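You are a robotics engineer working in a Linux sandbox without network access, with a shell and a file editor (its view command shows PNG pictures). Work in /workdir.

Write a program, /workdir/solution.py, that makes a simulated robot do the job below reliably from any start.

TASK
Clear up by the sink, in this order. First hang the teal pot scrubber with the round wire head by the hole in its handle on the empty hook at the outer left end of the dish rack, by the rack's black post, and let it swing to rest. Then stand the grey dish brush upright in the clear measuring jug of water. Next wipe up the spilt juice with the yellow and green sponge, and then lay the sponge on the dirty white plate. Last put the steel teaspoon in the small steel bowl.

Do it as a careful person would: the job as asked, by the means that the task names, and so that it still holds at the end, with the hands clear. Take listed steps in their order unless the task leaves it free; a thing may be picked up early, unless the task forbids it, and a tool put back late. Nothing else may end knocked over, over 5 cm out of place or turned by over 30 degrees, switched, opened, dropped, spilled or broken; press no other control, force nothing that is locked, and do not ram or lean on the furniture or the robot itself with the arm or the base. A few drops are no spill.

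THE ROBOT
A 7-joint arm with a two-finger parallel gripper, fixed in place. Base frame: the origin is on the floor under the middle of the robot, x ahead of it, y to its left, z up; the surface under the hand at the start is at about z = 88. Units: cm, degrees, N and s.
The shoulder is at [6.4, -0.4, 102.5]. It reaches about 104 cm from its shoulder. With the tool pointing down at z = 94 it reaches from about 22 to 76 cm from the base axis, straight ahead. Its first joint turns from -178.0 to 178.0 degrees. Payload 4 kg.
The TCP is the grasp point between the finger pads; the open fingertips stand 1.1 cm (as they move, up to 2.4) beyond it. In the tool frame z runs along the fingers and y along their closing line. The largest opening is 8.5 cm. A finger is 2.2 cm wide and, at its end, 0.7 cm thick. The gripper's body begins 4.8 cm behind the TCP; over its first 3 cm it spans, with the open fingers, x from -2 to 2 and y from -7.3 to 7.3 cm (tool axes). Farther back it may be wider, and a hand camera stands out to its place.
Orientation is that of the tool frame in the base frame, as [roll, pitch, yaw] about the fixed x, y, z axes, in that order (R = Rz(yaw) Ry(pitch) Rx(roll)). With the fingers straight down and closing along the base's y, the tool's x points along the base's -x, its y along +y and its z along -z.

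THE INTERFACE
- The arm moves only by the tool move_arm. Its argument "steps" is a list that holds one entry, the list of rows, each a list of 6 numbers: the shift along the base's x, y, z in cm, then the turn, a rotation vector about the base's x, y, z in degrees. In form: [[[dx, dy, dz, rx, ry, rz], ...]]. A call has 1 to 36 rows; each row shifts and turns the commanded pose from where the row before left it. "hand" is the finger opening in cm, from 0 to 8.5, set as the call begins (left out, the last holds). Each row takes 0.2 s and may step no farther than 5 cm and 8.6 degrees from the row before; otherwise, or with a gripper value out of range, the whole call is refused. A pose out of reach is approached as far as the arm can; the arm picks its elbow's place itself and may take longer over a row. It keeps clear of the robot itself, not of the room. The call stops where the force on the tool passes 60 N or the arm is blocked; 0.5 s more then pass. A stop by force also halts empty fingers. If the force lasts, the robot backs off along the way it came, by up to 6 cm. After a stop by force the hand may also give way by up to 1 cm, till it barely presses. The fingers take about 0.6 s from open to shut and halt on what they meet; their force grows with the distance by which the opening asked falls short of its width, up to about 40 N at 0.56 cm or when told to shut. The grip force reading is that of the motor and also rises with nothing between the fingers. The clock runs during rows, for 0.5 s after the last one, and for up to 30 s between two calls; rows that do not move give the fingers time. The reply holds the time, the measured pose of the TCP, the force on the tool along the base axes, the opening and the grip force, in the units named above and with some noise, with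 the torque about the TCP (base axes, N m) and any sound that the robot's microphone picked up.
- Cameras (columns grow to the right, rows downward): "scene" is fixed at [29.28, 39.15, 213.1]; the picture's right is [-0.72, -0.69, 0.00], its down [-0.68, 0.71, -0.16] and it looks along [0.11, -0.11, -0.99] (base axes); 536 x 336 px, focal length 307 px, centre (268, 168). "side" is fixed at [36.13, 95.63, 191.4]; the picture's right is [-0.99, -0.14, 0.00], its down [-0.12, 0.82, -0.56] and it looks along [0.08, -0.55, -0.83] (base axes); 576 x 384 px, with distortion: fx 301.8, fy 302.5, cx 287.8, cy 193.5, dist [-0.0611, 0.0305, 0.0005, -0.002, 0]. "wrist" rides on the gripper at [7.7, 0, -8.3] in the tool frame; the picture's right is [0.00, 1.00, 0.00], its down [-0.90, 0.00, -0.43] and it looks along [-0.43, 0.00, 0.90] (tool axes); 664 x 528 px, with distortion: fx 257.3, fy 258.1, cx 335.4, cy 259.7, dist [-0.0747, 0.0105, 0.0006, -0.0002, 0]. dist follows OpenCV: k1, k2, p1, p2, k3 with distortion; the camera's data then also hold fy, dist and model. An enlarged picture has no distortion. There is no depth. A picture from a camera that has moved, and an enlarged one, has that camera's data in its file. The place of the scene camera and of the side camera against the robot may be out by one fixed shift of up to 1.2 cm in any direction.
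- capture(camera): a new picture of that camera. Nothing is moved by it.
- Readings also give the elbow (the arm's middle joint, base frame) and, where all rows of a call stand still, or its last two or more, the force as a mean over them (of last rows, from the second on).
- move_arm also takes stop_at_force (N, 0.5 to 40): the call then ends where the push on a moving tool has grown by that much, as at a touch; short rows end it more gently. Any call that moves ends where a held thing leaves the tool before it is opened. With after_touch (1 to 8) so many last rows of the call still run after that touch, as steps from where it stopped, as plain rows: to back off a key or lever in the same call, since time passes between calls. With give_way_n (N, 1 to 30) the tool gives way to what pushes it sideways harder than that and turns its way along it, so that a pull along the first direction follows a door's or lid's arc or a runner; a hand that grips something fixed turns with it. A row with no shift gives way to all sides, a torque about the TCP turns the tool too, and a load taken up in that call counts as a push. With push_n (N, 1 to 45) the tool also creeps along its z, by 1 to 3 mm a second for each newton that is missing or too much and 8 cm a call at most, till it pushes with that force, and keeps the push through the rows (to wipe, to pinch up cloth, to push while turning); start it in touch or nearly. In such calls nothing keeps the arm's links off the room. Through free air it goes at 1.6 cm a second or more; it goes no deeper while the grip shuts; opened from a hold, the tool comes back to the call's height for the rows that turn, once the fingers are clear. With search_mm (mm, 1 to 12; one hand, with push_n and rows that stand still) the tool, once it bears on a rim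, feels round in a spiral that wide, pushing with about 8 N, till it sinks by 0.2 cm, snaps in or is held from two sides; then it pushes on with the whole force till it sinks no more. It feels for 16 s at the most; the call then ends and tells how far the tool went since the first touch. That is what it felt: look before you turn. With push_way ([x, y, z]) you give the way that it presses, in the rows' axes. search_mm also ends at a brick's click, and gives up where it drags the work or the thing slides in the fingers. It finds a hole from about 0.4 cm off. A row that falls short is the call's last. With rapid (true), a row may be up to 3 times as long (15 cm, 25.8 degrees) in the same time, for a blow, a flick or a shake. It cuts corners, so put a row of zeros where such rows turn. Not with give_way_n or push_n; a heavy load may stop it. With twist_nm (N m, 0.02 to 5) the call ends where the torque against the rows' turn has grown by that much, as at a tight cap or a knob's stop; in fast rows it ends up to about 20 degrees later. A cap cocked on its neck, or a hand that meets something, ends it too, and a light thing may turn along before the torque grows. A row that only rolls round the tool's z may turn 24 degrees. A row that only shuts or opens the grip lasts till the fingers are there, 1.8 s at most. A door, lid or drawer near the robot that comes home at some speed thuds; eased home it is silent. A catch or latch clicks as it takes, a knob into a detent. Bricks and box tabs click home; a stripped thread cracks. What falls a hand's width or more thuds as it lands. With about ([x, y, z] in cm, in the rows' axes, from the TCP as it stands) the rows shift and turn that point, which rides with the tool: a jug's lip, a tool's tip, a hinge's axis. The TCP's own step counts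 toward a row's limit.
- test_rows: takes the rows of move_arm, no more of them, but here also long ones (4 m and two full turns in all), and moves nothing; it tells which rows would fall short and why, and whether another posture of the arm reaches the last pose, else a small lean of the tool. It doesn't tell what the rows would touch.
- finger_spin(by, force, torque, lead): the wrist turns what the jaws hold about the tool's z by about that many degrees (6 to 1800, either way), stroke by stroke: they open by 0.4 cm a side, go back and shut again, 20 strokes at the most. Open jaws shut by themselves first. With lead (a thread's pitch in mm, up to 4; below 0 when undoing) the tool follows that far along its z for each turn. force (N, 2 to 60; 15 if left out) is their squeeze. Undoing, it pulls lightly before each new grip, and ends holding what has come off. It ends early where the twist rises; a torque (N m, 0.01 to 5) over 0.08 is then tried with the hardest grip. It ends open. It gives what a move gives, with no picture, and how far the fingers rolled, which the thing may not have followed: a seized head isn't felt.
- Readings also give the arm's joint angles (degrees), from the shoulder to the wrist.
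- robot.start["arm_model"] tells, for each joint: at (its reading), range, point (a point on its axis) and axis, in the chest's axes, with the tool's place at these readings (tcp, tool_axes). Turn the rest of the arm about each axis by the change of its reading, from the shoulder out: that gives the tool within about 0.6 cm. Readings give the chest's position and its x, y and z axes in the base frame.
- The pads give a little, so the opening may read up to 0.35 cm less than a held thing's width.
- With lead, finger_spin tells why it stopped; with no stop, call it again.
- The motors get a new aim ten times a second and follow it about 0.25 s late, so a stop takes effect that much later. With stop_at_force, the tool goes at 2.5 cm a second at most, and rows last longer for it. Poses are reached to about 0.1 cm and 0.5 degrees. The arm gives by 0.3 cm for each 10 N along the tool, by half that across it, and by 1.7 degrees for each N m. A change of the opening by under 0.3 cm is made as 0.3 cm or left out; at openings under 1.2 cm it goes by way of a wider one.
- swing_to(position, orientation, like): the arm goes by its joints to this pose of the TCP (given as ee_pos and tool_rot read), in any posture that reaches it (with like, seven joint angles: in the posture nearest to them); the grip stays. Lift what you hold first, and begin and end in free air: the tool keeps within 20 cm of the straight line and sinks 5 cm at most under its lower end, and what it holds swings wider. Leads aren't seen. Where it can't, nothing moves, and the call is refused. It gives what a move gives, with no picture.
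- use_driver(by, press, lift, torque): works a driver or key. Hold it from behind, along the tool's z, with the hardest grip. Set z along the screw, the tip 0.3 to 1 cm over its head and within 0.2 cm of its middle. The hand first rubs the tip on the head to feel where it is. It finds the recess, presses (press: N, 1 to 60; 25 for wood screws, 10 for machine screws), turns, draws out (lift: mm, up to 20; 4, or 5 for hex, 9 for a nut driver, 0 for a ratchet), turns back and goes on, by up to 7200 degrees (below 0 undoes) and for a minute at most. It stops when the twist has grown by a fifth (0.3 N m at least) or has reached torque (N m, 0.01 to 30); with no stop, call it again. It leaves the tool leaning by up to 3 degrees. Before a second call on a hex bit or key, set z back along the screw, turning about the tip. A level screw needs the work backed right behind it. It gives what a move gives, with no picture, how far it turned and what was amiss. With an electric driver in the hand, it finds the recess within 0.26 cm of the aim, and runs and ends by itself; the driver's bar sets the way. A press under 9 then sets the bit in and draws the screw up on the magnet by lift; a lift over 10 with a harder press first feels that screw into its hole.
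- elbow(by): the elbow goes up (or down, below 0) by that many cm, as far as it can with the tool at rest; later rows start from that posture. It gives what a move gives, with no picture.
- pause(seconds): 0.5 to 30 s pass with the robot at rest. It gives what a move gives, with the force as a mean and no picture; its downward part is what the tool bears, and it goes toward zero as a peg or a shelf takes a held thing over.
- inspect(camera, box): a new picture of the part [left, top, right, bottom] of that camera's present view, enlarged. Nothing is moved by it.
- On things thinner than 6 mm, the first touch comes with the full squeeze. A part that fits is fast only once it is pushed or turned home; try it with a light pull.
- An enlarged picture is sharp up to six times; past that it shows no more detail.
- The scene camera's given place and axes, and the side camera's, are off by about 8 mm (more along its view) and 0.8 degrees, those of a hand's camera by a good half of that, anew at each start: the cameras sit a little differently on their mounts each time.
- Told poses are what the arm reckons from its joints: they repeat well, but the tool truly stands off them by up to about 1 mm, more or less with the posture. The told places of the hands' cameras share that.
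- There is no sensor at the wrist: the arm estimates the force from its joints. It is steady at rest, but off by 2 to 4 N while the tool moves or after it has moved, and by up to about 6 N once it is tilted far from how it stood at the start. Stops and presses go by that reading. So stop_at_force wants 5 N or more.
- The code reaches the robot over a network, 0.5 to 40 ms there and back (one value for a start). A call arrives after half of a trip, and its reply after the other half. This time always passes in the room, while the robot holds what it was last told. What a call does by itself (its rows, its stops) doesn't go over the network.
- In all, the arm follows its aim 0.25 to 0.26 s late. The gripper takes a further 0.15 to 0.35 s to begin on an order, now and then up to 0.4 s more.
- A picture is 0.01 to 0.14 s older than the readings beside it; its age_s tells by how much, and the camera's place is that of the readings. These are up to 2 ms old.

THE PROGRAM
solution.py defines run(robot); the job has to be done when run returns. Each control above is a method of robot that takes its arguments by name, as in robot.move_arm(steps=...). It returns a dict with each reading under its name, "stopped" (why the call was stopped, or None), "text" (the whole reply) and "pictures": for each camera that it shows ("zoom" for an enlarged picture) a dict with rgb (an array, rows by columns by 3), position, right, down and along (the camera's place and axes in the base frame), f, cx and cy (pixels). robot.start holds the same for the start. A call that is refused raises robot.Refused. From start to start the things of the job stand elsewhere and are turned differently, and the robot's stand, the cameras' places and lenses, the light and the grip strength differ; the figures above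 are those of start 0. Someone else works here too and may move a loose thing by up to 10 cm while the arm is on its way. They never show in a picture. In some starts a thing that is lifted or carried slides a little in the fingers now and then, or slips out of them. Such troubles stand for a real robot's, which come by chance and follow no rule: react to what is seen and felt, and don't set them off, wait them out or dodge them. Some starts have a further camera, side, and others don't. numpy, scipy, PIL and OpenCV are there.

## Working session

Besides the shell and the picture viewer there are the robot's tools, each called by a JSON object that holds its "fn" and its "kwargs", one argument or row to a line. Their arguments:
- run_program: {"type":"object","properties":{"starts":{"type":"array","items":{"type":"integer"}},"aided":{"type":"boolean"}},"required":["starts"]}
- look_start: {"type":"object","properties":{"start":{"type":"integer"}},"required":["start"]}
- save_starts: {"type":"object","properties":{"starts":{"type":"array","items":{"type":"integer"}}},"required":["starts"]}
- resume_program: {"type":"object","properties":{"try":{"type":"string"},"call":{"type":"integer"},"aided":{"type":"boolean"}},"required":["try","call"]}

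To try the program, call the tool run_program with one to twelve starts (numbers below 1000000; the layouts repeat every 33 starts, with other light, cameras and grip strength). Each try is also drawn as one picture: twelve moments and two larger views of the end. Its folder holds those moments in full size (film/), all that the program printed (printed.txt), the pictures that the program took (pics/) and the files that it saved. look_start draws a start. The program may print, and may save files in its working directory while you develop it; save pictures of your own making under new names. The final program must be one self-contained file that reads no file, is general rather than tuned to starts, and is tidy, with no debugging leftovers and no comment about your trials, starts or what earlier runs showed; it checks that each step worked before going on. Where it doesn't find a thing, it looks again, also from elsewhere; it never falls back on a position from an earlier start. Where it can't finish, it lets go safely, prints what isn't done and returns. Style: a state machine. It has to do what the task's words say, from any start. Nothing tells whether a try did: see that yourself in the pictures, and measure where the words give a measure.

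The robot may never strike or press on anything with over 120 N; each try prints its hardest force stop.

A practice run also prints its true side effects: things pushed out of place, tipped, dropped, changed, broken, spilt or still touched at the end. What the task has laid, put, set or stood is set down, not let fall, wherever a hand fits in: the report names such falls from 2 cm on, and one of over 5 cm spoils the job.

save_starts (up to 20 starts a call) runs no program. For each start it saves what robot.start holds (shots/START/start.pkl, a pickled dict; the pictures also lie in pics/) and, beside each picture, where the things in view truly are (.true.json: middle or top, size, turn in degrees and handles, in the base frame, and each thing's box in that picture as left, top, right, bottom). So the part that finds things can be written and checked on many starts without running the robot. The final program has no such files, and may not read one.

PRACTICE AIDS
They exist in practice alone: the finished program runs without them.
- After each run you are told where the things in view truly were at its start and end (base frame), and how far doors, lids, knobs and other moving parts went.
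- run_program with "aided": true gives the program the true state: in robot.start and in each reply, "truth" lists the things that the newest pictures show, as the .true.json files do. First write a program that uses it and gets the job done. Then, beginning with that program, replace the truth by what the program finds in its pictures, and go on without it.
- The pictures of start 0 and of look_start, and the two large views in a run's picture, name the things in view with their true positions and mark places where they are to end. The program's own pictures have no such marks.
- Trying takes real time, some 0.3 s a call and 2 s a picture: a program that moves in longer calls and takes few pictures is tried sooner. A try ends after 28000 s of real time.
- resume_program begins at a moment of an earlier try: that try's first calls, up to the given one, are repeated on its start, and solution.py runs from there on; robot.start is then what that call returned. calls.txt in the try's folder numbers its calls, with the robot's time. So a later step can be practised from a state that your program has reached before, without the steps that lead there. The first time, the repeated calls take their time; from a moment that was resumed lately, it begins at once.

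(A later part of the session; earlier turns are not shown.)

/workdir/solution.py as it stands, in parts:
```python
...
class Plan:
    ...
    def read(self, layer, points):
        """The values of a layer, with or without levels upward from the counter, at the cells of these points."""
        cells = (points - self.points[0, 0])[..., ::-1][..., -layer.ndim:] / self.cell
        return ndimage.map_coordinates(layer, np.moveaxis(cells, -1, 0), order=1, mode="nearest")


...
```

```bash
cd /workdir; sed -n 851,1270p solution.py
```

```text
        if colour is Colour.DISTINCT:
            level, reach = np.clip(180 + 60 * self.tone[..., 0], 0, 255), int(np.clip(3 * pixels_per_cm, 5, 100))
            contrast = (level - cv2.medianBlur(level.astype(np.uint8), 2 * reach + 1)) ** 2
            return contrast / (contrast + 80)
        if colour is Colour.GLINTING:
            uu, vv, uv = (cv2.GaussianBlur(part, (0, 0), 0.35 * pixels_per_cm) for part in slopes(self.light))
            across = uu + vv - np.hypot(uu - vv, 2 * uv)
            return across / (across + 0.27)
        mean, tolerance = np.array(colour.value, np.float32)
        return 1 / (1 + np.sum(((self.tone - mean) / tolerance) ** 2, axis=2) ** 2)

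    def project(self, points):
        local = (points - self.place) @ self.frame[:3, :3]
        x, y = np.clip(np.moveaxis(local[..., :2] / np.maximum(local[..., 2:], 1e-3), -1, 0), -2.5, 2.5)
        k1, k2, p1, p2, k3 = self.distortion
        r = x * x + y * y
        grown = 1 + r * (k1 + r * (k2 + r * k3)) + 2 * (p1 * y + p2 * x)
        return (np.stack([x * grown + p2 * r, y * grown + p1 * r], axis=-1) * self.focal + self.centre).astype("f")

    @staticmethod
    def sample(layer, pixels):
        return cv2.remap(layer, pixels, None, cv2.INTER_LINEAR)

    def like(self, colour, points, pixels):
        """How like this colour the points are. Where the counter glares or has ended, nothing is seen to lie on it."""
        values = self.sample(self.layer(colour), pixels)
        if colour is Colour.BARE and self.worktop:
            values = np.maximum(values, 0.9 * np.maximum(self.sample(self.glare, pixels), self.worktop.gap(points) > 0))
        return values

    def hide(self, points):
        """Masks what lies behind the hull of these points."""
        cv2.fillConvexPoly(self.clear, cv2.convexHull(self.project(points).astype(np.int32)), 0.0)

    def mean(self, values, pixels):
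        """For each row, the mean of the values that are in view; low where few are."""
        clear = self.sample(self.clear, pixels)
        return np.sum(0.92 * clear * values + 0.02, axis=1) / np.sum(0.92 * clear + 0.08, axis=1)

    def fit(self, frames, outline):
        """For each frame, how well edges run along an outline."""
        points, directions = carry(frames, outline[:, :3]), outline[:, 3:6] @ np.swapaxes(frames[:, :3, :3], 1, 2)
        if outline[:, 6].any():
            points = points + outline[:, 6:] * unit(np.cross(directions, points - self.place))
        pixels = self.project(points)
        wanted = doubled(self.project(points + 0.05 * directions) - pixels)
        return self.mean(np.sum(self.sample(self.edges, pixels) * wanted, axis=-1), pixels)

    def share(self, frames, colour, points):
        """For each frame, how well its points have this colour."""
        points = carry(frames, points)
        pixels = self.project(points)
        return self.mean(self.like(colour, points, pixels), pixels)

    def in_view(self, frames, look):
        """For each frame, how fully a look shows: 1 where most of it is in view and it is not seen edge-on."""
        clear = self.sample(self.clear, self.project(carry(frames, np.vstack(look.outlines)[::3, :3]))).mean(axis=1)
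        facing = np.sum(frames[:, :3, 2] * unit(carry(frames, look.middle) - self.place), axis=1) if look.flat else 1
        return np.minimum(clear / 0.7, 1) * np.minimum(facing ** 2 / 0.3, 1)

    def rate(self, frames, look):
        """How well a thing at each of these frames fits the picture."""
        score = look.score([self.fit(frames, outline) for outline in look.outlines],
                           [self.share(frames, colour, points) for colour, points in look.colours])
        return score * self.in_view(frames, look)


def rating(look, pictures, power=3):
    """A function that rates frames by all the pictures; with a high power, the best of them counts most."""
    return lambda frames: np.linalg.norm([picture.rate(frames, look) for picture in pictures], power, axis=0)


def best(fits):
    """Of pairs of a frame and its score, the one that scores most."""
    return max(fits, key=lambda fit: fit[1])


class Plan:
    """A square of the counter as the pictures show it, in cells along the base's axes."""

    def __init__(self, pictures, middle, half, cell=0.5):
        self.pictures, self.cell = pictures, cell
        x, y = np.meshgrid(*(np.arange(-half, half, cell) + centre for centre in middle[:2]))
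        self.points = np.dstack([x, y, np.full_like(x, COUNTER)])

    def merged(self, height, read, unseen):
        """The mean over the pictures of what read takes from each, on a level at this height."""
        total, weight = 0.01 * unseen, 0.01
        for picture in self.pictures:
            pixels = picture.project(self.points + height * Z)
            clear = cv2.erode(picture.sample(picture.clear, pixels), np.ones((3, 3)))
            total, weight = total + clear * read(picture, pixels), weight + clear
        return (total / weight).astype(np.float32)

    def layer(self, colour, height=0.0, unseen=0.4):
        return self.merged(height, lambda picture, pixels: picture.like(colour, self.points, pixels), unseen)

    def edges(self, height):
        return self.merged(height, lambda picture, pixels: np.moveaxis(
            edge_field(picture.sample(picture.light, pixels)), 2, 0), 0.0)

    def gather(self, layer, points, weights=itertools.repeat(1)):
        """For each cell, the weighted mean of a layer over these points about it."""
        cells = np.rint(points[:, :2] / self.cell).astype(int)
        margin = np.abs(cells).max()
        windows = sliding_window_view(np.pad(layer, margin, mode="edge"), layer.shape)
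        return sum(float(weight) * windows[y, x] for (x, y), weight in zip(cells + margin, weights)) / len(cells)

    def trace(self, edges, outline):
        """For each cell, how well the edges run along an outline about it."""
        points = outline[:, :3] + outline[:, 6:] * np.cross(Z, outline[:, 3:6])
        return sum(self.gather(part, points, wanted) for part, wanted in zip(edges, doubled(outline[:, 3:5]).T))

    def likely(self, look, yaws, count, allowed=None):
        """The frames on the counter, or on its allowed cells, at which a look fits best, roughly and well apart."""
        edges = [self.edges(np.median(outline[:, 2])) for outline in look.outlines]
        layers = [self.layer(colour, points[:, 2].mean()) for colour, points in look.colours]
        scores, frames = [], []
        for turned in (look.moved(turn(Z, yaw)) for yaw in yaws):
            scores.append(look.score([0.1 + self.trace(*pair) for pair in zip(edges, turned.outlines)],
                                     [self.gather(layer, pair[1]) for layer, pair in zip(layers, turned.colours)]))
            if allowed is not None:
                scores[-1] *= np.maximum(2 * self.gather(allowed, np.vstack(turned.outlines)[::5]) - 1, 0)
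        scores = np.array(scores)
        for _ in range(count):
            index, row, column = np.unravel_index(np.argmax(scores), scores.shape)
            frames.append(pose(self.points[row, column]) @ turn(Z, yaws[index]))
            alike = np.abs(wrap(np.array(yaws) - yaws[index])) < 25
            scores[alike, max(row - 6, 0):row + 7, max(column - 6, 0):column + 7] = -1
        return frames

    def read(self, layer, points):
        """The values of a layer, with or without levels upward from the counter, at the cells of these points."""
        cells = (points - self.points[0, 0])[..., ::-1][..., -layer.ndim:] / self.cell
        return ndimage.map_coordinates(layer, np.moveaxis(cells, -1, 0), order=1, mode="nearest")


# ---------------------------------------------------------------- how the things look

def beside(corners):
    """Points of bare counter on either side of a thing."""
    points = np.insert(along(corners, 1.5), 2, 0, axis=1)
    return (Colour.BARE, points), (Colour.BARE, points * (1, -1, 1))


def lying(look, tail, head, surround):
    """The looks of a thing on the counter: as it should lie, and rolled over about the line from tail to head."""
    over = look.moved(pose(tail) @ turn(unit(np.subtract(head, tail)), 180) @ inverse(pose(tail)))
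    return [replace(side, colours=[*side.colours, *beside(surround)], odds=odds)
            for side, odds in ((look, 1), (over, 0.85))]


def spoon_bowl(size, z):
    return circle(size, z, 24) * (2.3, 1.45, 1) + (4.8, 0, 0)


PADS = Look([mirrored(np.vstack([
    line([(1.06, 4.88, 0.84), (1.06, 4.33, 0.84)], 0.15), line([(0.66, 4.28, 1.09), (-0.78, 4.28, 1.09)], 0.25),
    line([(-1.08, 4.28, 0.8), (-1.08, 4.28, -2.63)], 0.3),
    line([(1.06, 4.98, 0.7), (1.06, 4.98, -2.63), (1.06, 4.45, -2.63), (1.06, 4.45, 0.7)], 0.25)]))], flat=False)
FOOT, POST = line([(0, 0, 1.7, 1.05), (20, 0, 1.7, 1.05)], 0.8), line([(21.9, 0, 5, 0.9), (21.9, 0, 15, 0.9)], 0.8)
RACK = Look([FOOT, POST], [(Colour.BLACK, along([(0, 0, 2), (21, 0, 2)], 1.5)),
                           (Colour.BLACK, along([(21.9, 0, 4), (21.9, 0, 15)], 1))], flat=False)
SINK_BY_RACK = Look(
    [FOOT, line([(-28.2, -53, 0), (-28.2, -18, 0)], 2), line([(-27, -17, 0), (6, -17, 0)], 2)],
    [RACK.colours[0], (Colour.STEEL, lattice(range(-25, 10, 8), range(-50, -19, 10), (0,))),
     (Colour.BARE, along([(-33, -50, 0), (-33, -12, 0), (-15, -12, 0)], 4)),
     (Colour.BARE, lattice(range(-40, -15, 6), range(-4, 10, 6), (0,)))], flat=False)
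HOOK = Look([line(np.insert(HOOK_WIRE[part], 3, 0.14, axis=1), step)
             for part, step in (([0, 1], 0.15), ([1, 2, 3], 0.2), ([3, 4], 0.5))], flat=False)
SCRUBBER_LOOK = Look(
    [mirrored(line([(-0.6, 1.1, 0.4), (10, 1.37, 0.4), (13.5, 0.78, 0.4), (16, 0.78, 0.4)], 0.8)),
     np.vstack([line([(-1.15, -0.7, 0.4), (-1.15, 0.7, 0.4)], 0.3), ring(0.65, 0.6, 0, 12), ring(3.3, 1.2, 19.3, 8)])],
    [(Colour.TEAL, mirrored(along([(1.2, 0.6, 0.6), (10, 0.8, 0.6), (14.5, 0.3, 0.6)], 1.5)))], crowded=0.6)
BRUSH_LOOK = Look(
    [*np.split(line([(-11.3, 0, 0.7, 1.05), (-7, 0, 1.3, 1.2), (-4, 0, 1.75, 1.15), (2, 0, 2.6, 0.85),
                     (6.5, 0, 3.1, 0.85)], 0.9), 2),
     np.vstack([ring(1.05, 0.7, -11.45, 12)[3:9], ring(0.4, 0.9, -11.4, 6), ring(2, 3, 10, 18)[np.r_[-6:6]]])],
    [(Colour.GREY, mirrored(along([(-10, 0.5, 1), (-4, 0.5, 1.8), (7, 0.25, 3)], 1.5)))], crowded=0.55)
SPOON_LOOK = Look(
    [*np.split(mirrored(line([(-6.95, 0, 0.2), (-6.6, 0.42, 0.2), (-4, 0.45, 0.2), (-2, 0.37, 0.66), (0, 0.25, 1.08),
                              (1.7, 0.18, 1.34)], 0.6)), 2), line(spoon_bowl(1, 1.05)[np.r_[-1:24]], np.inf)],
    [(Colour.DISTINCT, along([(-6.3, 0, 0.1), (-4, 0, 0.27), (-2, 0, 0.62), (1.7, 0, 1.3)], 0.7)),
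     (Colour.GLINTING, spoon_bowl(0.65, 0.8)[::2])], crowded=0.6)
SPOUT_AND_HANDLE = mirrored(np.vstack([line([(-5.6, 2.3, 14.5), (-7.1, 0.2, 14.5)], 0.3),
                                       line([(6.6, 1, 14), (9.2, 1, 13.5)], 0.6)]))
WATER = (Colour.WATER, circle(3.5, 5, 12))
LOOKS = {
    SCRUBBER: lying(SCRUBBER_LOOK, (0, 0, 0.4), (19.3, 0, 1.55), [(-2.5, 0), (-2, 2.5), (14, 2.5)]),
    BRUSH: lying(BRUSH_LOOK, (-11.7, 0, 0.8), (10, 0, 2.2),
                 [(-14, 0), (-12.5, 1.9), (-9, 2.2), (-6, 2.8), (6, 3.2)]),
    SPOON: lying(SPOON_LOOK, (-7, 0, 0.65), (7, 0, 0.65), [(-8, 0), (-7, 1.3), (1, 1.5), (5, 2.6), (8.5, 0)]),
    SPONGE: [Look([mirrored(line([(-4.2, 3.15, 3.1), (4.2, 3.15, 3.1)], 0.7)),
                   np.vstack([line([(x, -2.7, 3.1), (x, 2.7, 3.1)], 0.7) for x in (-4.65, 4.65)])],
                  [(Colour.GREEN, lattice((-3.9, -1.3, 1.3, 3.9), (-2.4, 0, 2.4), (3.2,)))])],
    JUG: [Look([ring(5.85, 14.5)], [WATER], odds=0.6),
          Look([ring(5.85, 14.5)[np.r_[-20:20]], SPOUT_AND_HANDLE], [WATER])],
    PLATE: [Look([ring(10, 2)], [(Colour.WHITE, circle(8, 1.5, 16))])],
    BEAKER: [Look([ring(4, 16, count=32)], [(Colour.GREY, circle(2.8, 16, 12))])],
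    BOWL: [Look([ring(7.45, 5.3, count=32), ring(6.7, 5.3, count=32)], [(Colour.STEEL, circle(5, 5.3, 16))])]}
YAWS = {SPONGE: range(0, 180, 10), JUG: [0], PLATE: [0], BEAKER: [0], BOWL: [0]}
ENOUGH = {SCRUBBER: 0.25, BRUSH: 0.25, SPONGE: 0.4, SPOON: 0.18, JUG: 0.42, PLATE: 0.35, BOWL: 0.35}
PLAIN = {SCRUBBER: 0.3, BRUSH: 0.3, SPONGE: 0.45, SPOON: 0.33, JUG: 0.55, PLATE: 0.42, BEAKER: 0.5, BOWL: 0.52}
AT_REST = {BRUSH: 0.2, SPONGE: 0.4, SPOON: 0.28}
IN_HAND = {SCRUBBER: 0.45, BRUSH: 0.2}
PLAY = {SCRUBBER: (0.5, 0.08, 0.2, 1, 4, 1), BRUSH: (0.7, 0.1, 0.3, 5, 20, 2)}


# ---------------------------------------------------------------- seeing

def hand_hulls(opening):
    """Sets of points in the tool frame whose hulls cover the hand as its camera sees it."""
    half, tip = opening / 2, fingertip(opening)
    pad = lattice((-1.25, 1.25), (half - 0.15, half + 1.1), (tip + 0.15, tip - 4))
    link = np.vstack([lattice((-1.6, 1.6), (half, half + 2), (tip - 3.3, tip - 4.8)),
                      lattice((-2, 2), (half + 3,), (tip - 5.3,)), lattice((-2.1, 2.1), (1, 6), (-8,))])
    palm = np.vstack([lattice((-2, 2), (-4, 4), (-5.2,)), lattice((3.8,), (-3.5, 3.5), (-8,))])
    return [palm] + [part * (1, side, 1) for part in (pad, link) for side in (1, -1)]


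def load_hulls(balls):
    """Sets of points whose hulls cover a row of balls."""
    corners = balls[:, None, :3] + (0.75 * balls[:, None, 3:] + 0.2) * lattice(*[(-1, 1)] * 3)
    return np.concatenate([corners[:-1], corners[1:]], axis=1)


class Clutter:
    """Whatever else stands on the counter beside the rack: it may fill any column that no picture looks through."""
    TALLEST = 21

    def __init__(self, pictures, middle, rack):
        self.plan = Plan(pictures, middle, 70, 1.0)
        levels = self.plan.points + np.arange(self.TALLEST + 12)[:, None, None, None] * Z
        self.empty = np.zeros(levels.shape[:3], bool)
        for picture in pictures:
            counter = self.open_counter(picture)
            self.empty |= np.array([picture.sample(counter, picture.project(level)) > 0.5 for level in levels])
        x, y, _ = np.moveaxis(carry(inverse(rack), self.plan.points), -1, 0)
        self.top = worktop(rack).gap(self.plan.points) <= 0
        self.open = 1.0 * (ndimage.binary_erosion(self.empty[0]) & ndimage.binary_erosion(self.top, iterations=2))
        self.empty[0] |= (x < -36) | (y < 2.5)
        self.empty[self.TALLEST:] = True
        self.distance = None

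    @staticmethod
    def open_counter(picture):
        """The pixels of the wide, smooth stretches that have the counter's colour."""
        smooth = (cv2.blur(picture.layer(Colour.BARE), (3, 3)) > 0.25) & (np.linalg.norm(picture.edges, axis=2) < 0.55)
        labels = ndimage.label(ndimage.binary_erosion(smooth & (picture.clear > 0.5), iterations=2))[0]
        wide = np.bincount(labels.ravel()) > 2500
        return ndimage.binary_dilation(wide[labels] & (labels > 0), iterations=4).astype(np.float32)

    def forget(self, obstacle):
        """Takes a thing that is known otherwise out of the clutter."""
        self.empty[0] |= obstacle.gap(self.plan.points + Z) < 1.5
        self.distance = None

    def gap(self, points):
        if self.distance is None:
            self.empty[0] = ~ndimage.binary_opening(~self.empty[0], np.ones((3, 3)))
            free = np.logical_or.accumulate(self.empty)
            self.distance = ndimage.distance_transform_edt(free) - np.maximum(ndimage.distance_transform_edt(~free), 1)
        return self.plan.read(self.distance, points) + np.maximum(points[..., 2] - COUNTER - len(self.distance), 0)

    def bare(self, points):
        """Which rows of points lie wholly on dry, open counter."""
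        return np.all(self.plan.read(self.open, points) > 0.9, axis=1)

    def risk(self, obstacles):
        """A function that tells how bad a fall from each point would be: least from low over the open counter."""
        free = self.top & (Several(obstacles).gap(self.plan.points + 2.5 * Z) > 0)
        room = ndimage.distance_transform_edt(free) - ndimage.distance_transform_edt(~free)
        room = ndimage.gaussian_filter(room, 1.5)

        def badness(points):
            inside, height = self.plan.read(room, points), np.maximum(points[..., 2] - COUNTER, 0)
            return 0.5 + 0.5 * np.tanh((2 + height / 6 - inside) / 5) + np.maximum(-inside, 0) / 25 + height / 80
        return badness


class Sight:
    """Takes pictures with the hand's camera and finds the things in them."""

    def __init__(self, robot, arm):
        self.robot, self.arm = robot, arm
        scene, self.lens = robot.start["pictures"]["scene"], Picture(robot.start["pictures"]["wrist"], CAMERA)
        place, direction = np.array(scene["position"]), np.array(scene["along"])
        self.middle = place + direction * (COUNTER - place[2]) / direction[2]
        self.mounting, self.counter, self.worktop = self.calibrate(self.lens), None, None

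    @staticmethod
    def calibrate(picture):
        """The camera's true frame on the tool, from where the wide-open finger pads show."""
        offsets = np.pad(lattice(*[np.linspace(-1.2, 1.2, 25)] * 3) * (1, 1, 1.5), ((0, 0), (0, 3)))
        frames, score = picture.frame @ moves(offsets) @ inverse(CAMERA), rating(PADS, [picture])
        return inverse(refine(score, frames[np.argmax(score(frames))], (0.06, 0.06, 0.06, 0, 0, 0))[0]) @ picture.frame

    def develop(self, data, scale=1.0, past_load=True):
        """A picture with the hand masked, and its colours told against that of the counter."""
        picture, hulls = Picture(data, self.mounting, scale), hand_hulls(self.arm.opening)
        if past_load and self.arm.held:
            hulls += list(load_hulls(self.arm.load))
        for hull in hulls:
            picture.hide(carry(picture.tool, hull))
        if self.counter is None:
            pixels = picture.project(Plan([], self.middle, 18).points)
            light, clear = picture.sample(picture.light, pixels), picture.sample(picture.clear, pixels)
            self.counter = np.median(light[clear > 0.9], axis=0)
        picture.tone, picture.worktop = (picture.light - self.counter) @ TONE, self.worktop
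        return picture

    def picture(self, past_load=True):
        return self.develop(self.robot.capture(camera="wrist")["pictures"]["wrist"], past_load=past_load)

    def enlarged(self, point, half):
        """An enlarged picture that shows so many cm to either side of a point."""
        local, size = carry(inverse(self.arm.tool @ self.mounting), point), np.array(self.lens.clear.shape[::-1])
        reach = size * np.clip(self.lens.focal[1] * half / max(local[2], 1) / size[1], 1 / 12, 1 / 2)
        centre = np.clip(self.lens.project(carry(self.lens.frame, local)), reach, size - reach)
        corners = np.r_[centre - reach, centre + reach].astype(int).tolist()
        return self.develop(self.robot.inspect(camera="wrist", box=corners)["pictures"]["zoom"], 0.5)

    # ------------------------------------------------------------ things on the counter

    def fitted(self, thing, pictures, frame):
        """The frame on the counter near this one at which a thing best fits the pictures, and its score."""
        fits, middle, head = [], LOOKS[thing][0].middle, LOOKS[thing][0].outlines[-1][:, :3].mean(axis=0)
        turns = moves(np.pad(np.arange(0, 360, 3.0)[:, None], ((0, 0), (5, 0))))
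        turned = np.vstack([frame @ pose(pivot) @ turns @ pose(-pivot) for pivot in (middle, head)])
        borne = 1.0
        if isinstance(thing, Utensil):
            borne = np.mean(1 / (1 + self.worktop.gap(carry(turned, thing.balls[:, :3] * (1, 1, 0))) ** 2), axis=1)
        for look in LOOKS[thing]:
            score = rating(look.alone, pictures)
            found = refine(score, turned[np.argmax(score(turned) * borne)], (0.5, 0.5, 0, 0, 0, 2.5), middle)[0]
            fits.append((found, rating(look, pictures)(found[None])[0]))
        return best(fits)

    def exposed(self, thing, plan, pictures):
        """The cells of a plan on which a thing can lie, and which no other thing hides in all the pictures."""
        others = {name: obstacle for name, obstacle in self.arm.planner.obstacles.items() if name != thing.name}
        known = Several([obstacle for name, obstacle in others.items() if name not in ("clutter", PLATE.name)])
        rays = np.array([(picture.place - plan.points) / (picture.place[2] - COUNTER) for picture in pictures])
        seen = known.gap(plan.points + 2.5 * rays) > 1
        for height in (7, 11, 15):
            seen &= Several(others.values()).gap(plan.points + height * rays) > 0
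        return seen.any(axis=0) & (self.worktop.gap(plan.points) < 1) & (others["wall"].gap(plan.points) > 11)

    def candidates(self, thing, pictures, near=None):
        """The three frames on the counter at which a thing most likely is, with their scores."""
        look = LOOKS[thing][0]
        plan = Plan(pictures, self.middle, 60) if near is None else Plan(pictures, near[:2, 3], 24)

        def merit(fit):
            return fit[1] if near is None else fit[1] / (1 + (apart(fit[0], near)[0] / 25) ** 2)

        allowed = self.exposed(thing, plan, pictures) if isinstance(thing, Utensil) else None
        rough = [refine(rating(look, pictures), frame, (0.6, 0.6, 0, 0, 0, 4), look.middle, 80, 5)
                 for frame in plan.likely(look, YAWS.get(thing, range(0, 360, 6)), 6, allowed)]
        fits = [self.fitted(thing, pictures, frame) for frame, _ in sorted(rough, key=merit)[-3:]]
        return sorted(fits, key=merit, reverse=True)

    def locate(self, thing, pictures):
        """The frame of a thing that may be anywhere on the counter; None unless the pictures show it plainly."""
        frame, score = self.candidates(thing, pictures)[0]
        return frame if score > PLAIN[thing] else None

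    def search(self, thing, near=None):
        """The frame of a thing as it is seen from here, with a closer look at doubtful places; None if it is not."""
        look = LOOKS[thing][0]
        for frame, score in self.candidates(thing, [self.picture()], near):
            if ENOUGH[thing] / 3 < score < PLAIN[thing]:
                frame, score = self.fitted(thing, [self.enlarged(carry(frame, look.middle), look.reach + 3)], frame)
            if score > ENOUGH[thing]:
                flipped = thing is SPONGE and near is not None and frame[:3, 0] @ near[:3, 0] < 0
                return frame @ turn(Z, 180) if flipped else frame
        return None

    def gone(self, thing, frame):
        """Whether a new picture shows that a thing is not at this frame."""
        picture, looks = self.picture(), [look.alone for look in LOOKS[thing]]
        found, score = best(refine(rating(look, [picture]), frame, (0.4, 0.4, 0, 0, 0, 2), look.middle)
                            for look in looks)
        seen = picture.in_view(frame[None], looks[0])[0]
        return seen > 0.6 and (score < 0.6 * ENOUGH[thing] * seen or apart(found, frame)[0] > 1.5)

    def rack(self, pictures):
        """The frame of the dish rack, from its black foot and post and the sink by it; None if they are not seen."""
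        frame, score = best(
            refine(rating(SINK_BY_RACK, pictures, 1), frame, (1, 1, 0, 0, 0, 2), SINK_BY_RACK.middle)
            for frame in Plan(pictures, self.middle, 80, 1.0).likely(SINK_BY_RACK, range(0, 360, 4), 5))
        return refine(rating(RACK, pictures, 1), frame, (0.5, 0.3, 0, 0, 0, 0))[0] if score > 0.65 else None

    @staticmethod
    def stains(plan):
        """The masks of the patches in a plan that have the juice's colour."""
        labels, count = ndimage.label(ndimage.binary_opening(plan.layer(Colour.JUICE, unseen=0) > 0.35))
        return [labels == label + 1 for label in range(count)]

    def spill(self, pictures):
        """The points of the largest patch of juice with bare counter all round it; None if there is none."""
        plan = Plan(pictures, self.middle, 60)
        bare, patches = plan.layer(Colour.BARE) * (self.worktop.gap(plan.points) <= 0), []
        for stain in self.stains(plan):
            border = ndimage.binary_dilation(stain, iterations=5) & ~ndimage.binary_dilation(stain, iterations=2)
            if 8 < stain.sum() * plan.cell ** 2 < 200 and np.median(bare[border]) > 0.5:
                patches.append(plan.points[stain])
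        return max(patches, key=len, default=None)

    def traces(self, spill):
        """The points of a spill and its surroundings that are not seen to be clean; None if there are none."""
        picture = self.picture()
        plan = Plan([picture], spill.mean(axis=0), 11, 0.25)
        hidden = spill[picture.sample(picture.clear, picture.project(spill[None]))[0] < 0.5]
        patches = [plan.points[stain] for stain in self.stains(plan) if stain.sum() * plan.cell ** 2 > 0.7]
        return np.vstack([*patches, hidden]) if patches or len(hidden) > len(spill) / 5 else None

    # ------------------------------------------------------------ things off the counter

    @staticmethod
```

```bash
cd /workdir; sed -n 1271,1560p solution.py
```

```text
    def hook(pictures, guess):
        """The frame of the empty hook's tip; None if it is not seen near the guess."""
        frame = refine(rating(HOOK, pictures, 1), guess, (1.3, 0.8, 0.5, 0, 0, 0), count=4000, rounds=6)[0]
        frame, score = refine(rating(HOOK, pictures, 1), frame, (0.1, 0.05, 0.05, 0, 0, 0))
        return frame if score > 0.56 * len(pictures) else None

    def hold(self, utensil, in_hand):
        """A held thing's frame on the tool, as it has slid or even swung round between the pads."""
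        picture, pads = self.picture(past_load=False), Z * (fingertip(self.arm.opening) - 1)

        def fit(look, guesses):
            score = rating(look, [picture])
            guess = guesses[np.argmax(score(picture.tool @ guesses))]
            return refine(score, picture.tool @ guess, PLAY[utensil], carry(inverse(guess), pads), 500, 14)

        frame, score = best(fit(look.alone, in_hand[None]) for look in LOOKS[utensil])
        if score < IN_HAND[utensil]:
            swung = np.array([pose(pads) @ turn(Y, angle) @ pose(-pads) @ in_hand @ shift(slide)
                              for angle, slide in lattice(range(-90, 91, 3), np.arange(-3, 3.1, 0.5))])
            other, more = best(fit(replace(look.alone, flat=False), swung) for look in LOOKS[utensil])
            frame = other if more > score else frame
        return inverse(picture.tool) @ frame

    def hanging(self, hook):
        """The frame of the scrubber on the hook; None if it is not seen there."""
        frame, score = refine(rating(SCRUBBER_LOOK, [self.picture()]), on_hook(hook, 1.3, -1.25, 0),
                              (0.2, 0.2, 0.3, 15, 6, 6), HOLE[:3, 3], 400)
        return frame if score > ENOUGH[SCRUBBER] else None

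    def resting(self, utensil, vessel, place):
        """The frame of a thing in or on the vessel at this place; None if it is not seen there."""
        picture = self.picture()
        place = self.fitted(vessel, [picture], place)[0]
        look, frames = LOOKS[utensil][0].alone, place @ resting_frames(utensil)
        score = rating(look, [picture])
        frame, score = best(refine(score, frames[index], (0.4, 0.4, 0.3, 10, 3, 3), look.middle)
                            for index in np.argsort(-score(frames))[:5])
        return frame if score > AT_REST[utensil] else None


# ---------------------------------------------------------------- the job

class State(Enum):
    SURVEY = auto()
    FIND_HOOK = auto()
    PICK = auto()
    SHIFT = auto()
    HANG = auto()
    STAND = auto()
    WIPE = auto()
    LAY = auto()
    PUT = auto()
    CHECK = auto()
    RECOVER = auto()
    GIVE_UP = auto()
    PARK = auto()
    DONE = auto()


@dataclass(frozen=True)
class Step:
    words: str
    utensil: Utensil
    state: State
    vessel: Vessel = None


STEPS = (Step("hang the pot scrubber on the hook", SCRUBBER, State.HANG),
         Step("stand the dish brush in the jug", BRUSH, State.STAND, JUG),
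         Step("wipe up the juice", SPONGE, State.WIPE),
         Step("lay the sponge on the plate", SPONGE, State.LAY, PLATE),
         Step("put the teaspoon in the bowl", SPOON, State.PUT, BOWL))
TRIES_PER_STEP = 14


class Job:
    """The state machine: each state is the method of its name, and returns the state that follows."""

    def __init__(self, robot):
        self.arm = Arm(robot)
        self.planner = self.arm.planner
        self.sight = Sight(robot, self.arm)
        self.left, self.troubles = list(STEPS), 0
        self.places = {}
        self.rack = self.hook = self.clutter = self.spill = self.home = None

    @property
    def step(self):
        return self.left[0]

    def run(self):
        state = State.SURVEY
        while state is not State.DONE:
            try:
                state = getattr(self, state.name.lower())()
            except (Trouble, self.arm.robot.Refused) as trouble:
                print(f"{state.name.lower()}: {trouble}")
                state = State.DONE if state in (State.GIVE_UP, State.PARK) else State.RECOVER
            if state in (State.RECOVER, State.SHIFT):
                self.troubles += 1
                if self.troubles >= TRIES_PER_STEP:
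                    state = State.GIVE_UP
        for step in self.left:
            print(f"not done: {step.words}")

    # ------------------------------------------------------------ finding things

    def settle(self, thing, frame):
        """Notes where a thing is, or with None that this is not known."""
        self.places[thing] = frame
        self.planner.obstacles.pop(thing.name, None)
        if frame is not None:
            self.planner.obstacles[thing.name] = thing.obstacle(frame)

    def overlook(self, bearing):
        """Takes the camera over the counter, at this bearing from where the scene camera aims."""
        foot = self.arm.kinematics.points[0]
        base = shift(*foot[:2]) @ turn(Z, heading(self.sight.middle - foot) + bearing)
        frames = [[base @ shift(reach, 0, COUNTER + height) @ turn(Y, -25) @ DOWN]
                  for reach, height in lattice((38, 32), (38, 44))]
        self.travel(self.choose(frames, np.arange(4) / 4, self.arm.load)[1])

    def look_at(self, point, distances=(32, 38, 45), avoid=()):
        """Takes the camera to a free place near a point, well away from the places to avoid, and returns that place."""
        frames, costs = views(point, distances, self.arm.held is not None)
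        costs = costs + (self.troubles > 1) * self.planner.random.random(len(costs))
        for place in avoid:
            costs = costs + 3 * (np.linalg.norm((frames[:, 0] @ CAMERA)[:, :3, 3] - place, axis=1) < 12)
        self.travel(self.choose(frames, costs, self.arm.load)[1])
        return (self.arm.tool @ CAMERA)[:3, 3]

    def find(self, thing, from_here=True):
        """Looks for a thing from here, then from two places by its last one, then all over the counter."""
        near, frame, tried = self.places.get(thing), None, []
        if near is not None:
            if from_here:
                frame = self.sight.search(thing, near)
            while frame is None and len(tried) < 2:
                tried.append(self.look_at(np.r_[carry(near, LOOKS[thing][0].middle)[:2], COUNTER + 3], avoid=tried))
                frame = self.sight.search(thing, near)
        for bearing in (0, -30, 25, -55, 50):
            if frame is None:
                self.overlook(bearing)
                frame = self.sight.search(thing)
        for spot in carry(self.rack, lattice((-36, -14), (45, 24, 3), (0,))):
            if frame is None:
                self.look_at(spot)
                frame = self.sight.search(thing)
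        if frame is None:
            raise Trouble(f"the {thing.name} is nowhere to be seen")
        self.settle(thing, frame)
        self.clutter.forget(thing.obstacle(frame))
        return frame

    def confirm(self, thing):
        """A last look from where the hand is: has the thing been moved since it was found?"""
        if self.sight.gone(thing, self.places[thing]):
            raise Trouble(f"the {thing.name} is no longer where it was")

    def note_spill(self, points):
        self.spill = points
        if points is not None:
            self.clutter.forget(Balls(np.insert(points, 3, 1.0, axis=1)))

    def survey(self):
        """Finds the rack, the things and the clutter from over the counter."""
        self.arm.fingers(WIDE_OPEN)
        pictures, self.rack = [], None
        for bearing in (22, -8, -38, -65, 50, -95, 80):
            if self.rack is None:
                self.overlook(bearing)
                pictures.append(self.sight.picture())
                self.rack = self.sight.rack(pictures) if len(pictures) > 2 else None
        if self.rack is None:
            raise Trouble("the dish rack is nowhere to be seen")
        self.home, self.clutter = self.arm.posture, Clutter(pictures, self.sight.middle, self.rack)
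        self.planner.obstacles.update(furniture(self.rack), clutter=self.clutter)
        for seeing in (self.sight, *pictures):
            seeing.worktop = worktop(self.rack)
        for thing in LOOKS:
            self.settle(thing, self.sight.locate(thing, pictures))
            if self.places[thing] is not None:
                self.clutter.forget(thing.obstacle(self.places[thing]))
        self.note_spill(self.sight.spill(pictures))
        for vessel in (JUG, PLATE, BOWL):
            if self.places[vessel] is None:
                self.find(vessel)
        return State.FIND_HOOK

    def find_hook(self):
        """Measures the hook from three places, with the hand turned as it will be for hanging."""
        guess = self.rack @ HOOK_ON_RACK
        ready = on_hook(guess, -5, 1.5, 20) @ SCRUBBER.grasps()[0][0]
        pictures = []
        self.planner.obstacles.pop("hook", None)
        self.arm.fingers(1.5)
        for side in (9, 5, 1):
            offsets = lattice((0, -2, -4), (side, side - 1.5), (0, -1.5, 1.5))
            offsets[:, 1] += 1.5 * (self.troubles % 2)
            frames = [[shift(*(guess[:3, :3] @ offset)) @ ready] for offset in offsets]
            index, posture = self.choose(frames, np.linalg.norm(offsets - offsets[0], axis=1) / 6)
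            self.arm.go(frames[index][0]) if pictures else self.travel(posture)
            pictures.append(self.sight.enlarged(carry(guess, (1.2, 0, 0.8)), 5.0))
        self.hook = self.sight.hook(pictures, guess)
        if self.hook is None:
            raise Trouble("the empty hook is not to be seen")
        self.rack = shift(*(self.hook - guess)[:2, 3]) @ self.rack
        self.planner.obstacles.update(furniture(self.rack))
        self.planner.obstacles["hook"] = Balls(np.insert(carry(self.hook, along(HOOK_WIRE, 1)), 3, 0.3, axis=1))
        return State.PICK

    # ------------------------------------------------------------ planning

    def choose(self, ways, costs, load=(), touching=(), opening=None):
        """The index and the first posture of the best of the tool's ways."""
        opening = self.arm.opening if opening is None else opening
        postures, more = self.planner.rate(ways, self.arm.posture, opening, load, touching)
        index = int(np.argmin(costs + more))
        if not np.isfinite(costs[index] + more[index]):
            raise Trouble("no clear way within reach")
        return index, postures[index]

    def goals(self, state):
        """The frames through which a held thing may be led in this state, their costs, and what it may touch."""
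        if state is State.HANG:
            return *hanging_ways(self.hook), ("hook",)
        if state is State.STAND:
            return *standing_ways(self.places[JUG], self.places[BOWL]), ("counter", JUG.name)
        if state is State.WIPE:
            return *wiping_ways(self.spill, self.places[PLATE]), ("counter", PLATE.name)
        if state is State.LAY:
            return *laying_ways([self.places[PLATE][:3, 3]], 0.6), ("counter", PLATE.name)
        return *putting_ways(self.places[BOWL]), ("counter", BOWL.name)

    def rate_goals(self, utensil, in_hand, near, frames, costs, touching):
        """The tool's ways for these frames of a held thing, ending with the hand's retreat, and their rating."""
        ways = frames @ inverse(in_hand)
        ways = np.concatenate([ways, backed(ways[:, -1:], 7)], axis=1)
        postures, more = self.planner.rate(ways, near, utensil.opening, utensil.balls_in(in_hand), touching)
        return postures, costs + more

    def rate_grasps(self, utensil, frames):
        ways = np.stack([backed(frames, 10), frames, backed(frames, 0, 6)], axis=1)
        return ways, *self.planner.rate(ways, self.arm.posture, utensil.opening, touching=("counter", PLATE.name))

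    def plan_grasp(self, utensil, place):
        """A grasp that also serves for what follows, its first posture and the next state."""
        uses = [self.goals(step.state) for step in self.left if step.utensil is utensil]
        for any_hold in (False, True):
            grasps, costs = utensil.grasps(any_hold)
            _, postures, more = self.rate_grasps(utensil, place @ grasps)
            costs, best, least = costs + more, None, np.inf
            for index in np.argsort(costs)[:16]:
                if costs[index] < least - 0.3:
                    total = costs[index] + sum(
                        self.rate_goals(utensil, inverse(grasps[index]), postures[index], *use)[1].min()
                        for use in ([] if any_hold else uses))
                    if total < least:
                        best, least = index, total
            if best is not None:
                return grasps[best], postures[best], State.SHIFT if any_hold else self.step.state
        raise Trouble(f"the {utensil.name} cannot be gripped where it lies")

    # ------------------------------------------------------------ handling

    def check_hold(self):
        """Measures how a long thing now sits in the fingers."""
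        if self.arm.held in PLAY:
            self.arm.in_hand = self.sight.hold(self.arm.held, self.arm.in_hand)

    def back_off(self):
        """Moves the hand a little way, up or back along the fingers, into freer air."""
        arm, choices = self.arm, lattice((0, 3, 6), (0, 3, 6, 10, 14))
        frames = np.array([backed(arm.tool, *share * choice) for choice in choices for share in (0.25, 0.5, 0.75, 1)])
        postures, able = arm.kinematics.track(frames, np.tile(arm.posture, (len(frames), 1)))
        gaps = np.where(able, np.minimum(self.planner.clearance(postures, arm.opening, arm.load), 3), -np.inf)
        index = int(np.argmax(gaps.reshape(-1, 4) @ (0.2, 0.2, 0.2, 1) - 0.12 * choices.sum(axis=1)))
        if index:
            arm.glide(backed(arm.tool, *choices[index]), step=0.5, stop_at_force=15)

    def travel(self, goal):
        """Goes to a posture, and stops if the load slides so that the rest of the route is no longer clear."""
        arm = self.arm
        if self.planner.clearance(arm.posture[None], arm.opening, arm.load)[0] < -0.4:
            self.back_off()
        route, planned = arm.route(goal), arm.load
        for leg, posture in enumerate(route):
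            arm.swing(posture)
            self.check_hold()
            if arm.held:
```

```bash
cd /workdir; sed -n '1561,$p' solution.py
```

```text
                meant, left = (self.planner.clearance(along(route[leg:], 0.04), arm.opening, load)
                               for load in (planned, arm.load))
                if np.any(left < np.minimum(meant, 2) - 0.8):
                    raise Trouble(f"the {arm.held.name} has slid in the fingers")

    def pick(self):
        """Goes over the step's utensil, makes sure that it still lies there, grips it and lifts it."""
        utensil, arm = self.step.utensil, self.arm
        if self.step.state is State.WIPE and self.spill is None:
            self.find_spill()
        if self.places.get(utensil) is None:
            self.find(utensil)
        for _ in range(4):
            place = self.places[utensil]
            self.planner.obstacles.pop(utensil.name, None)
            grasp, posture, following = self.plan_grasp(utensil, place)
            self.settle(utensil, place)
            self.travel(posture)
            arm.fingers(WIDE_OPEN)
            seen = self.find(utensil)
            if max(apart(arm.tool, backed(seen @ grasp, 10))) < 6 and apart(place, seen)[0] < 2:
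                break
        else:
            raise Trouble(f"the {utensil.name} does not stay in one place")
        way = self.rate_grasps(utensil, (seen @ grasp)[None])[0][0]
        del self.planner.obstacles[utensil.name]
        arm.go(backed(way[1], 7), hand=utensil.opening)
        arm.go(backed(way[1], 2.5), step=0.5, stop_at_force=10)
        if arm.glide(way[1], step=0.3, stop_at_force=7):
            arm.go(backed(arm.tool, 0.15))
        self.confirm(utensil)
        arm.fingers(utensil.squeeze)
        arm.pause(0.5)
        if not utensil.is_held(arm.reading) or apart(arm.tool, way[1])[0] > 1.5:
            raise Trouble(f"the fingers missed the {utensil.name}")
        arm.held, arm.in_hand = utensil, inverse(arm.tool) @ seen
        arm.in_hand[1, 3] -= carry(arm.in_hand, utensil.middle(grasp[0, 3]))[1]
        self.planner.risk = self.clutter.risk(tuple(self.planner.obstacles.values()))
        lift = 2.5 + np.linalg.norm(arm.load[:, :3], axis=1).max() / 3
        arm.go(shift(z=1.5) @ arm.tool, shift(z=lift) @ arm.tool, step=1.5)
        self.check_hold()
        return following

    def approach(self):
        """Carries the held thing to its goal, checks the hold and returns the frames to go on by."""
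        arm = self.arm
        frames, costs, touching = self.goals(self.step.state)
        for _ in range(5):
            postures, totals = self.rate_goals(arm.held, arm.in_hand, arm.posture, frames, costs, touching)
            here = np.all(np.array([apart(arm.tool @ arm.in_hand, first) for first in frames[:, 0]]) < (3, 8), axis=1)
            index = int(np.argmin(totals - 0.5 * here))
            if not np.isfinite(totals[index]):
                return None
            if here[index]:
                return frames[index]
            self.travel(postures[index])
        raise Trouble(f"the {arm.held.name} keeps sliding in the fingers")

    def lower(self, frame, beyond=0.3):
        """Sets the held thing down gently at this frame; tells whether something took its weight."""
        tool = frame @ inverse(self.arm.in_hand)
        if tool[2, 3] + 1.0 < self.arm.tool[2, 3] and self.arm.glide(shift(z=1.0) @ tool, step=0.5, stop_at_force=8):
            return True
        return self.arm.glide(shift(z=-beyond) @ tool, step=0.15, stop_at_force=5)

    def release(self, rest):
        """Opens the fingers and draws the hand back from a thing that is expected to rest at this frame."""
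        arm, utensil = self.arm, self.arm.held
        arm.held = None
        arm.fingers(min(utensil.width + 1.2, WIDE_OPEN))
        arm.fingers(utensil.opening)
        self.settle(utensil, rest)
        arm.go(backed(arm.tool, 7), step=1.2)

    def shift(self):
        """Lays the held thing on a free part of the counter, where it can be gripped afresh."""
        arm, utensil = self.arm, self.arm.held
        spots = carry(self.rack, lattice(range(-38, -9, 5), range(0, 66, 6), (0,)))
        frames, costs = laying_ways(spots, pitch=30)
        frames = frames[self.clutter.bare(carry(frames[:, 1], utensil.balls[:, :3] * (1, 1, 0)))]
        costs = np.linalg.norm(frames[:, 1, :3, 3] - arm.tool[:3, 3], axis=1) / 60
        postures, costs = self.rate_goals(utensil, arm.in_hand, arm.posture, frames, costs, ("counter",))
        costs += self.rate_grasps(utensil, frames[:, 1] @ utensil.grasps()[0][0])[2]
        if not np.isfinite(costs).any():
            raise Trouble(f"there is no free place for the {utensil.name}")
        index = int(np.argmin(costs))
        self.travel(postures[index])
        self.lower(frames[index, 1])
        self.release(frames[index, 1])
        return State.FIND_HOOK if utensil is SCRUBBER else State.PICK

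    def hang(self):
        way, arm = self.approach(), self.arm
        if way is None:
            return State.SHIFT
        arm.go(way[0] @ inverse(arm.in_hand), step=1.0)
        self.check_hold()
        tools = way @ inverse(arm.in_hand)
        arm.go(between(tools[0], tools[1], 0.6), step=0.6)
        threaded = not arm.glide(*tools[1:-1], step=0.25, stop_at_force=12) and self.lower(way[-1], 1.4)
        if not threaded:
            passed = int(np.argmin(np.linalg.norm(tools[:, :3, 3] - arm.tool[:3, 3], axis=1)))
            arm.glide(*tools[min(passed, len(tools) - 2)::-1], step=0.4)
            raise Trouble("the hole missed the hook")
        arm.go(shift(z=0.15) @ arm.tool)
        self.release(on_hook(self.hook, 1.3, -1.25, 0))
        return State.CHECK

    def stand(self):
        way, arm = self.approach(), self.arm
        if way is None:
            return State.SHIFT
        arm.go(way[1] @ inverse(arm.in_hand))
        self.check_hold()
        arm.go(way[1] @ inverse(arm.in_hand))
        if (arm.glide(way[2] @ inverse(arm.in_hand), step=0.5, stop_at_force=8)
                or self.sight.gone(JUG, self.places[JUG])):
            arm.go(way[1] @ inverse(arm.in_hand))
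            raise Trouble("the brush did not go into the jug")
        arm.go(shift(z=1.2) @ way[3] @ inverse(arm.in_hand), step=1.5)
        self.lower(way[3])
        self.release(way[3])
        return State.CHECK

    def find_spill(self):
        for bearing in (0, 25, -30):
            self.overlook(bearing)
            self.note_spill(self.sight.spill([self.sight.picture()]))
            if self.spill is not None:
                return
        raise Trouble("the spilt juice is nowhere to be seen")

    def wipe(self):
        self.find(PLATE, from_here=False)
        way, arm = self.approach(), self.arm
        if way is None:
            return State.SHIFT
        self.lower(way[1], 0.45)
        pressed = shift(z=arm.tool[2, 3] - (way[1] @ inverse(arm.in_hand))[2, 3])
        a, b, c, d = pressed @ way[2:] @ inverse(arm.in_hand)
        arm.go(a, b, a, b, c, d, c, d, a, b, c, d, step=1.5)
        arm.go(way[0] @ inverse(arm.in_hand))
        return State.CHECK

    def lay(self):
        return self.set_down()

    def put(self):
        return self.set_down()

    def set_down(self):
        way, arm = self.approach(), self.arm
        if way is None:
            return State.SHIFT
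        arm.go(way[0] @ inverse(arm.in_hand), shift(z=4) @ way[-1] @ inverse(arm.in_hand), step=1.5)
        self.lower(way[-1])
        self.confirm(self.step.vessel)
        if apart(arm.tool @ arm.in_hand, way[-1])[0] > 2:
            raise Trouble(f"something is in the {arm.held.name}'s way")
        self.release(way[-1])
        return State.CHECK

    # ------------------------------------------------------------ checking, and what follows trouble

    def check(self):
        """Goes on to the next step if the pictures show this one done, and otherwise back to it."""
        step = self.step
        if not {State.HANG: self.hangs, State.WIPE: self.is_wiped}.get(step.state, self.is_in_vessel)():
            raise Trouble(f"still to do: {step.words}")
        self.left.pop(0)
        self.troubles = 0
        if not self.left:
            return State.PARK
        return self.step.state if self.arm.held else State.PICK

    def hangs(self):
        """Whether the scrubber is seen on the hook and at rest."""
        ready = on_hook(self.hook, -7, 1.5, 12) @ SCRUBBER.grasps()[0][0]
        if apart(self.arm.tool, ready)[0] > 5:
            self.travel(self.choose([[backed(ready, d)] for d in (0, 3, 6)], np.arange(3) / 3)[1])
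        seen = []
        for _ in range(20):
            self.arm.pause(0.7)
            seen.append(self.sight.hanging(self.hook))
            if seen[-1] is None:
                return False
            if len(seen) > 2 and np.ptp(carry(np.array(seen[-3:]), SCRUBBER.middle(19)), axis=0).max() < 0.4:
                break
        self.settle(SCRUBBER, seen[-1])
        return True

    def is_wiped(self):
        """Whether the counter is clean where the juice was; otherwise what is left is the spill."""
        self.look_at(self.spill.mean(axis=0), (28, 34, 40))
        rest = self.sight.traces(self.spill)
        if rest is not None:
            self.spill = rest
        return rest is None

    def is_in_vessel(self):
        """Whether the step's utensil is seen in its vessel, from one of three places."""
        utensil, place, tried = self.step.utensil, self.places[self.step.vessel], []
        for _ in range(3):
            tried.append(self.look_at(place[:3, 3] + Z * self.step.vessel.height, avoid=tried))
            frame = self.sight.resting(utensil, self.step.vessel, place)
            if frame is not None:
                self.settle(utensil, frame)
                return True
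        return False

    def recover(self):
        """Frees the hand and takes up the work where it stands."""
        arm, utensil = self.arm, self.step.utensil
        if not arm.held and arm.opening < utensil.opening - 0.5:
            arm.fingers(utensil.opening)
        self.back_off()
        if self.rack is None or any(self.places.get(vessel) is None for vessel in (JUG, PLATE, BOWL)):
            return State.SURVEY
        if self.hook is None:
            return State.FIND_HOOK if self.troubles % 3 else State.SURVEY
        if arm.held:
            if self.step.vessel:
                self.find(self.step.vessel, from_here=False)
            return self.step.state if self.troubles % 3 else State.SHIFT
        arm.pause(1.0)
        if arm.lost_at is not None:
            self.places[utensil], arm.lost_at = arm.lost_at, None
        try:
            self.find(utensil, from_here=False)
        except Trouble:
            return State.PICK if self.step.state is State.WIPE else State.CHECK
        return State.PICK

    def give_up(self):
        """Lays down whatever is held, so that nothing falls."""
        self.back_off()
        if self.arm.held:
            self.shift()
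        return State.PARK

    def park(self):
        if self.home is not None:
            self.travel(self.home)
        return State.DONE


def run(robot):
    Job(robot).run()
```

```bash
cd /workdir && cat > dev/lint.py <<'EOF'
import ast, collections, re
src = open('/workdir/solution.py').read()
tree = ast.parse(src)
loads = collections.Counter()
for n in ast.walk(tree):
    if isinstance(n, ast.Name) and isinstance(n.ctx, ast.Load): loads[n.id] += 1
    if isinstance(n, ast.Attribute) and isinstance(n.ctx, ast.Load): loads[n.attr] += 1
top = set()
for n in tree.body:
    if isinstance(n, (ast.FunctionDef, ast.ClassDef)): top.add(n.name)
    elif isinstance(n, ast.Assign):
        for t in n.targets:
            for m in ast.walk(t):
                if isinstance(m, ast.Name): top.add(m.id)
    elif isinstance(n, (ast.Import, ast.ImportFrom)):
        for a in n.names: top.add(a.asname or a.name)
print('unused top:', [t for t in top if not loads[t]])
for c in tree.body:
    if isinstance(c, ast.ClassDef):
        for f in c.body:
            if isinstance(f, ast.FunctionDef) and not loads[f.name] and not f.name.startswith('__'): print('unused method', c.name, f.name)
for f in ast.walk(tree):
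    if isinstance(f, ast.FunctionDef):
        stores = {n.id for n in ast.walk(f) if isinstance(n, ast.Name) and isinstance(n.ctx, ast.Store)} | {a.arg for a in f.args.args}
        used = {n.id for n in ast.walk(f) if isinstance(n, ast.Name) and isinstance(n.ctx, ast.Load)}
        for s in stores - used - {'_', 'self'}: print('unused local', f.name, s)
        for s in stores & top: print('shadow', f.name, s)
attrs = {n.attr for n in ast.walk(tree) if isinstance(n, ast.Attribute) and isinstance(n.ctx, ast.Store)}
print('unused attrs', [a for a in attrs if not loads[a]])
print(re.findall(r'.*(?:open\(|truth|imwrite|pickle|print\().*', src))
EOF
python dev/lint.py; cat dev/ed.py
```

```text
unused top: []
unused method Job survey
unused method Job find_hook
unused method Job pick
unused method Job hang
unused method Job stand
unused method Job wipe
unused method Job lay
unused method Job put
unused method Job check
unused method Job recover
unused method Job give_up
unused method Job park
shadow refine best
shadow putting_ways lying
shadow by_hub best
shadow ease slopes
shadow plan_grasp best
shadow lower beyond
shadow total slopes
unused attrs []
['                print(f"{state.name.lower()}: {trouble}")', '            print(f"not done: {step.words}")']
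def sub(p,pairs):
    p='/workdir/src/'+p; s=open(p).read()
    for a,b in pairs:
        assert s.count(a)==1,(p,a,s.count(a))
        s=s.replace(a,b)
    open(p,'w').write(s)
def cut(p,a,b,new):
    p='/workdir/src/'+p; s=open(p).read(); i=s.index(a); j=s.index(b,i) if b else len(s)
    open(p,'w').write(s[:i]+new+s[j:])
```

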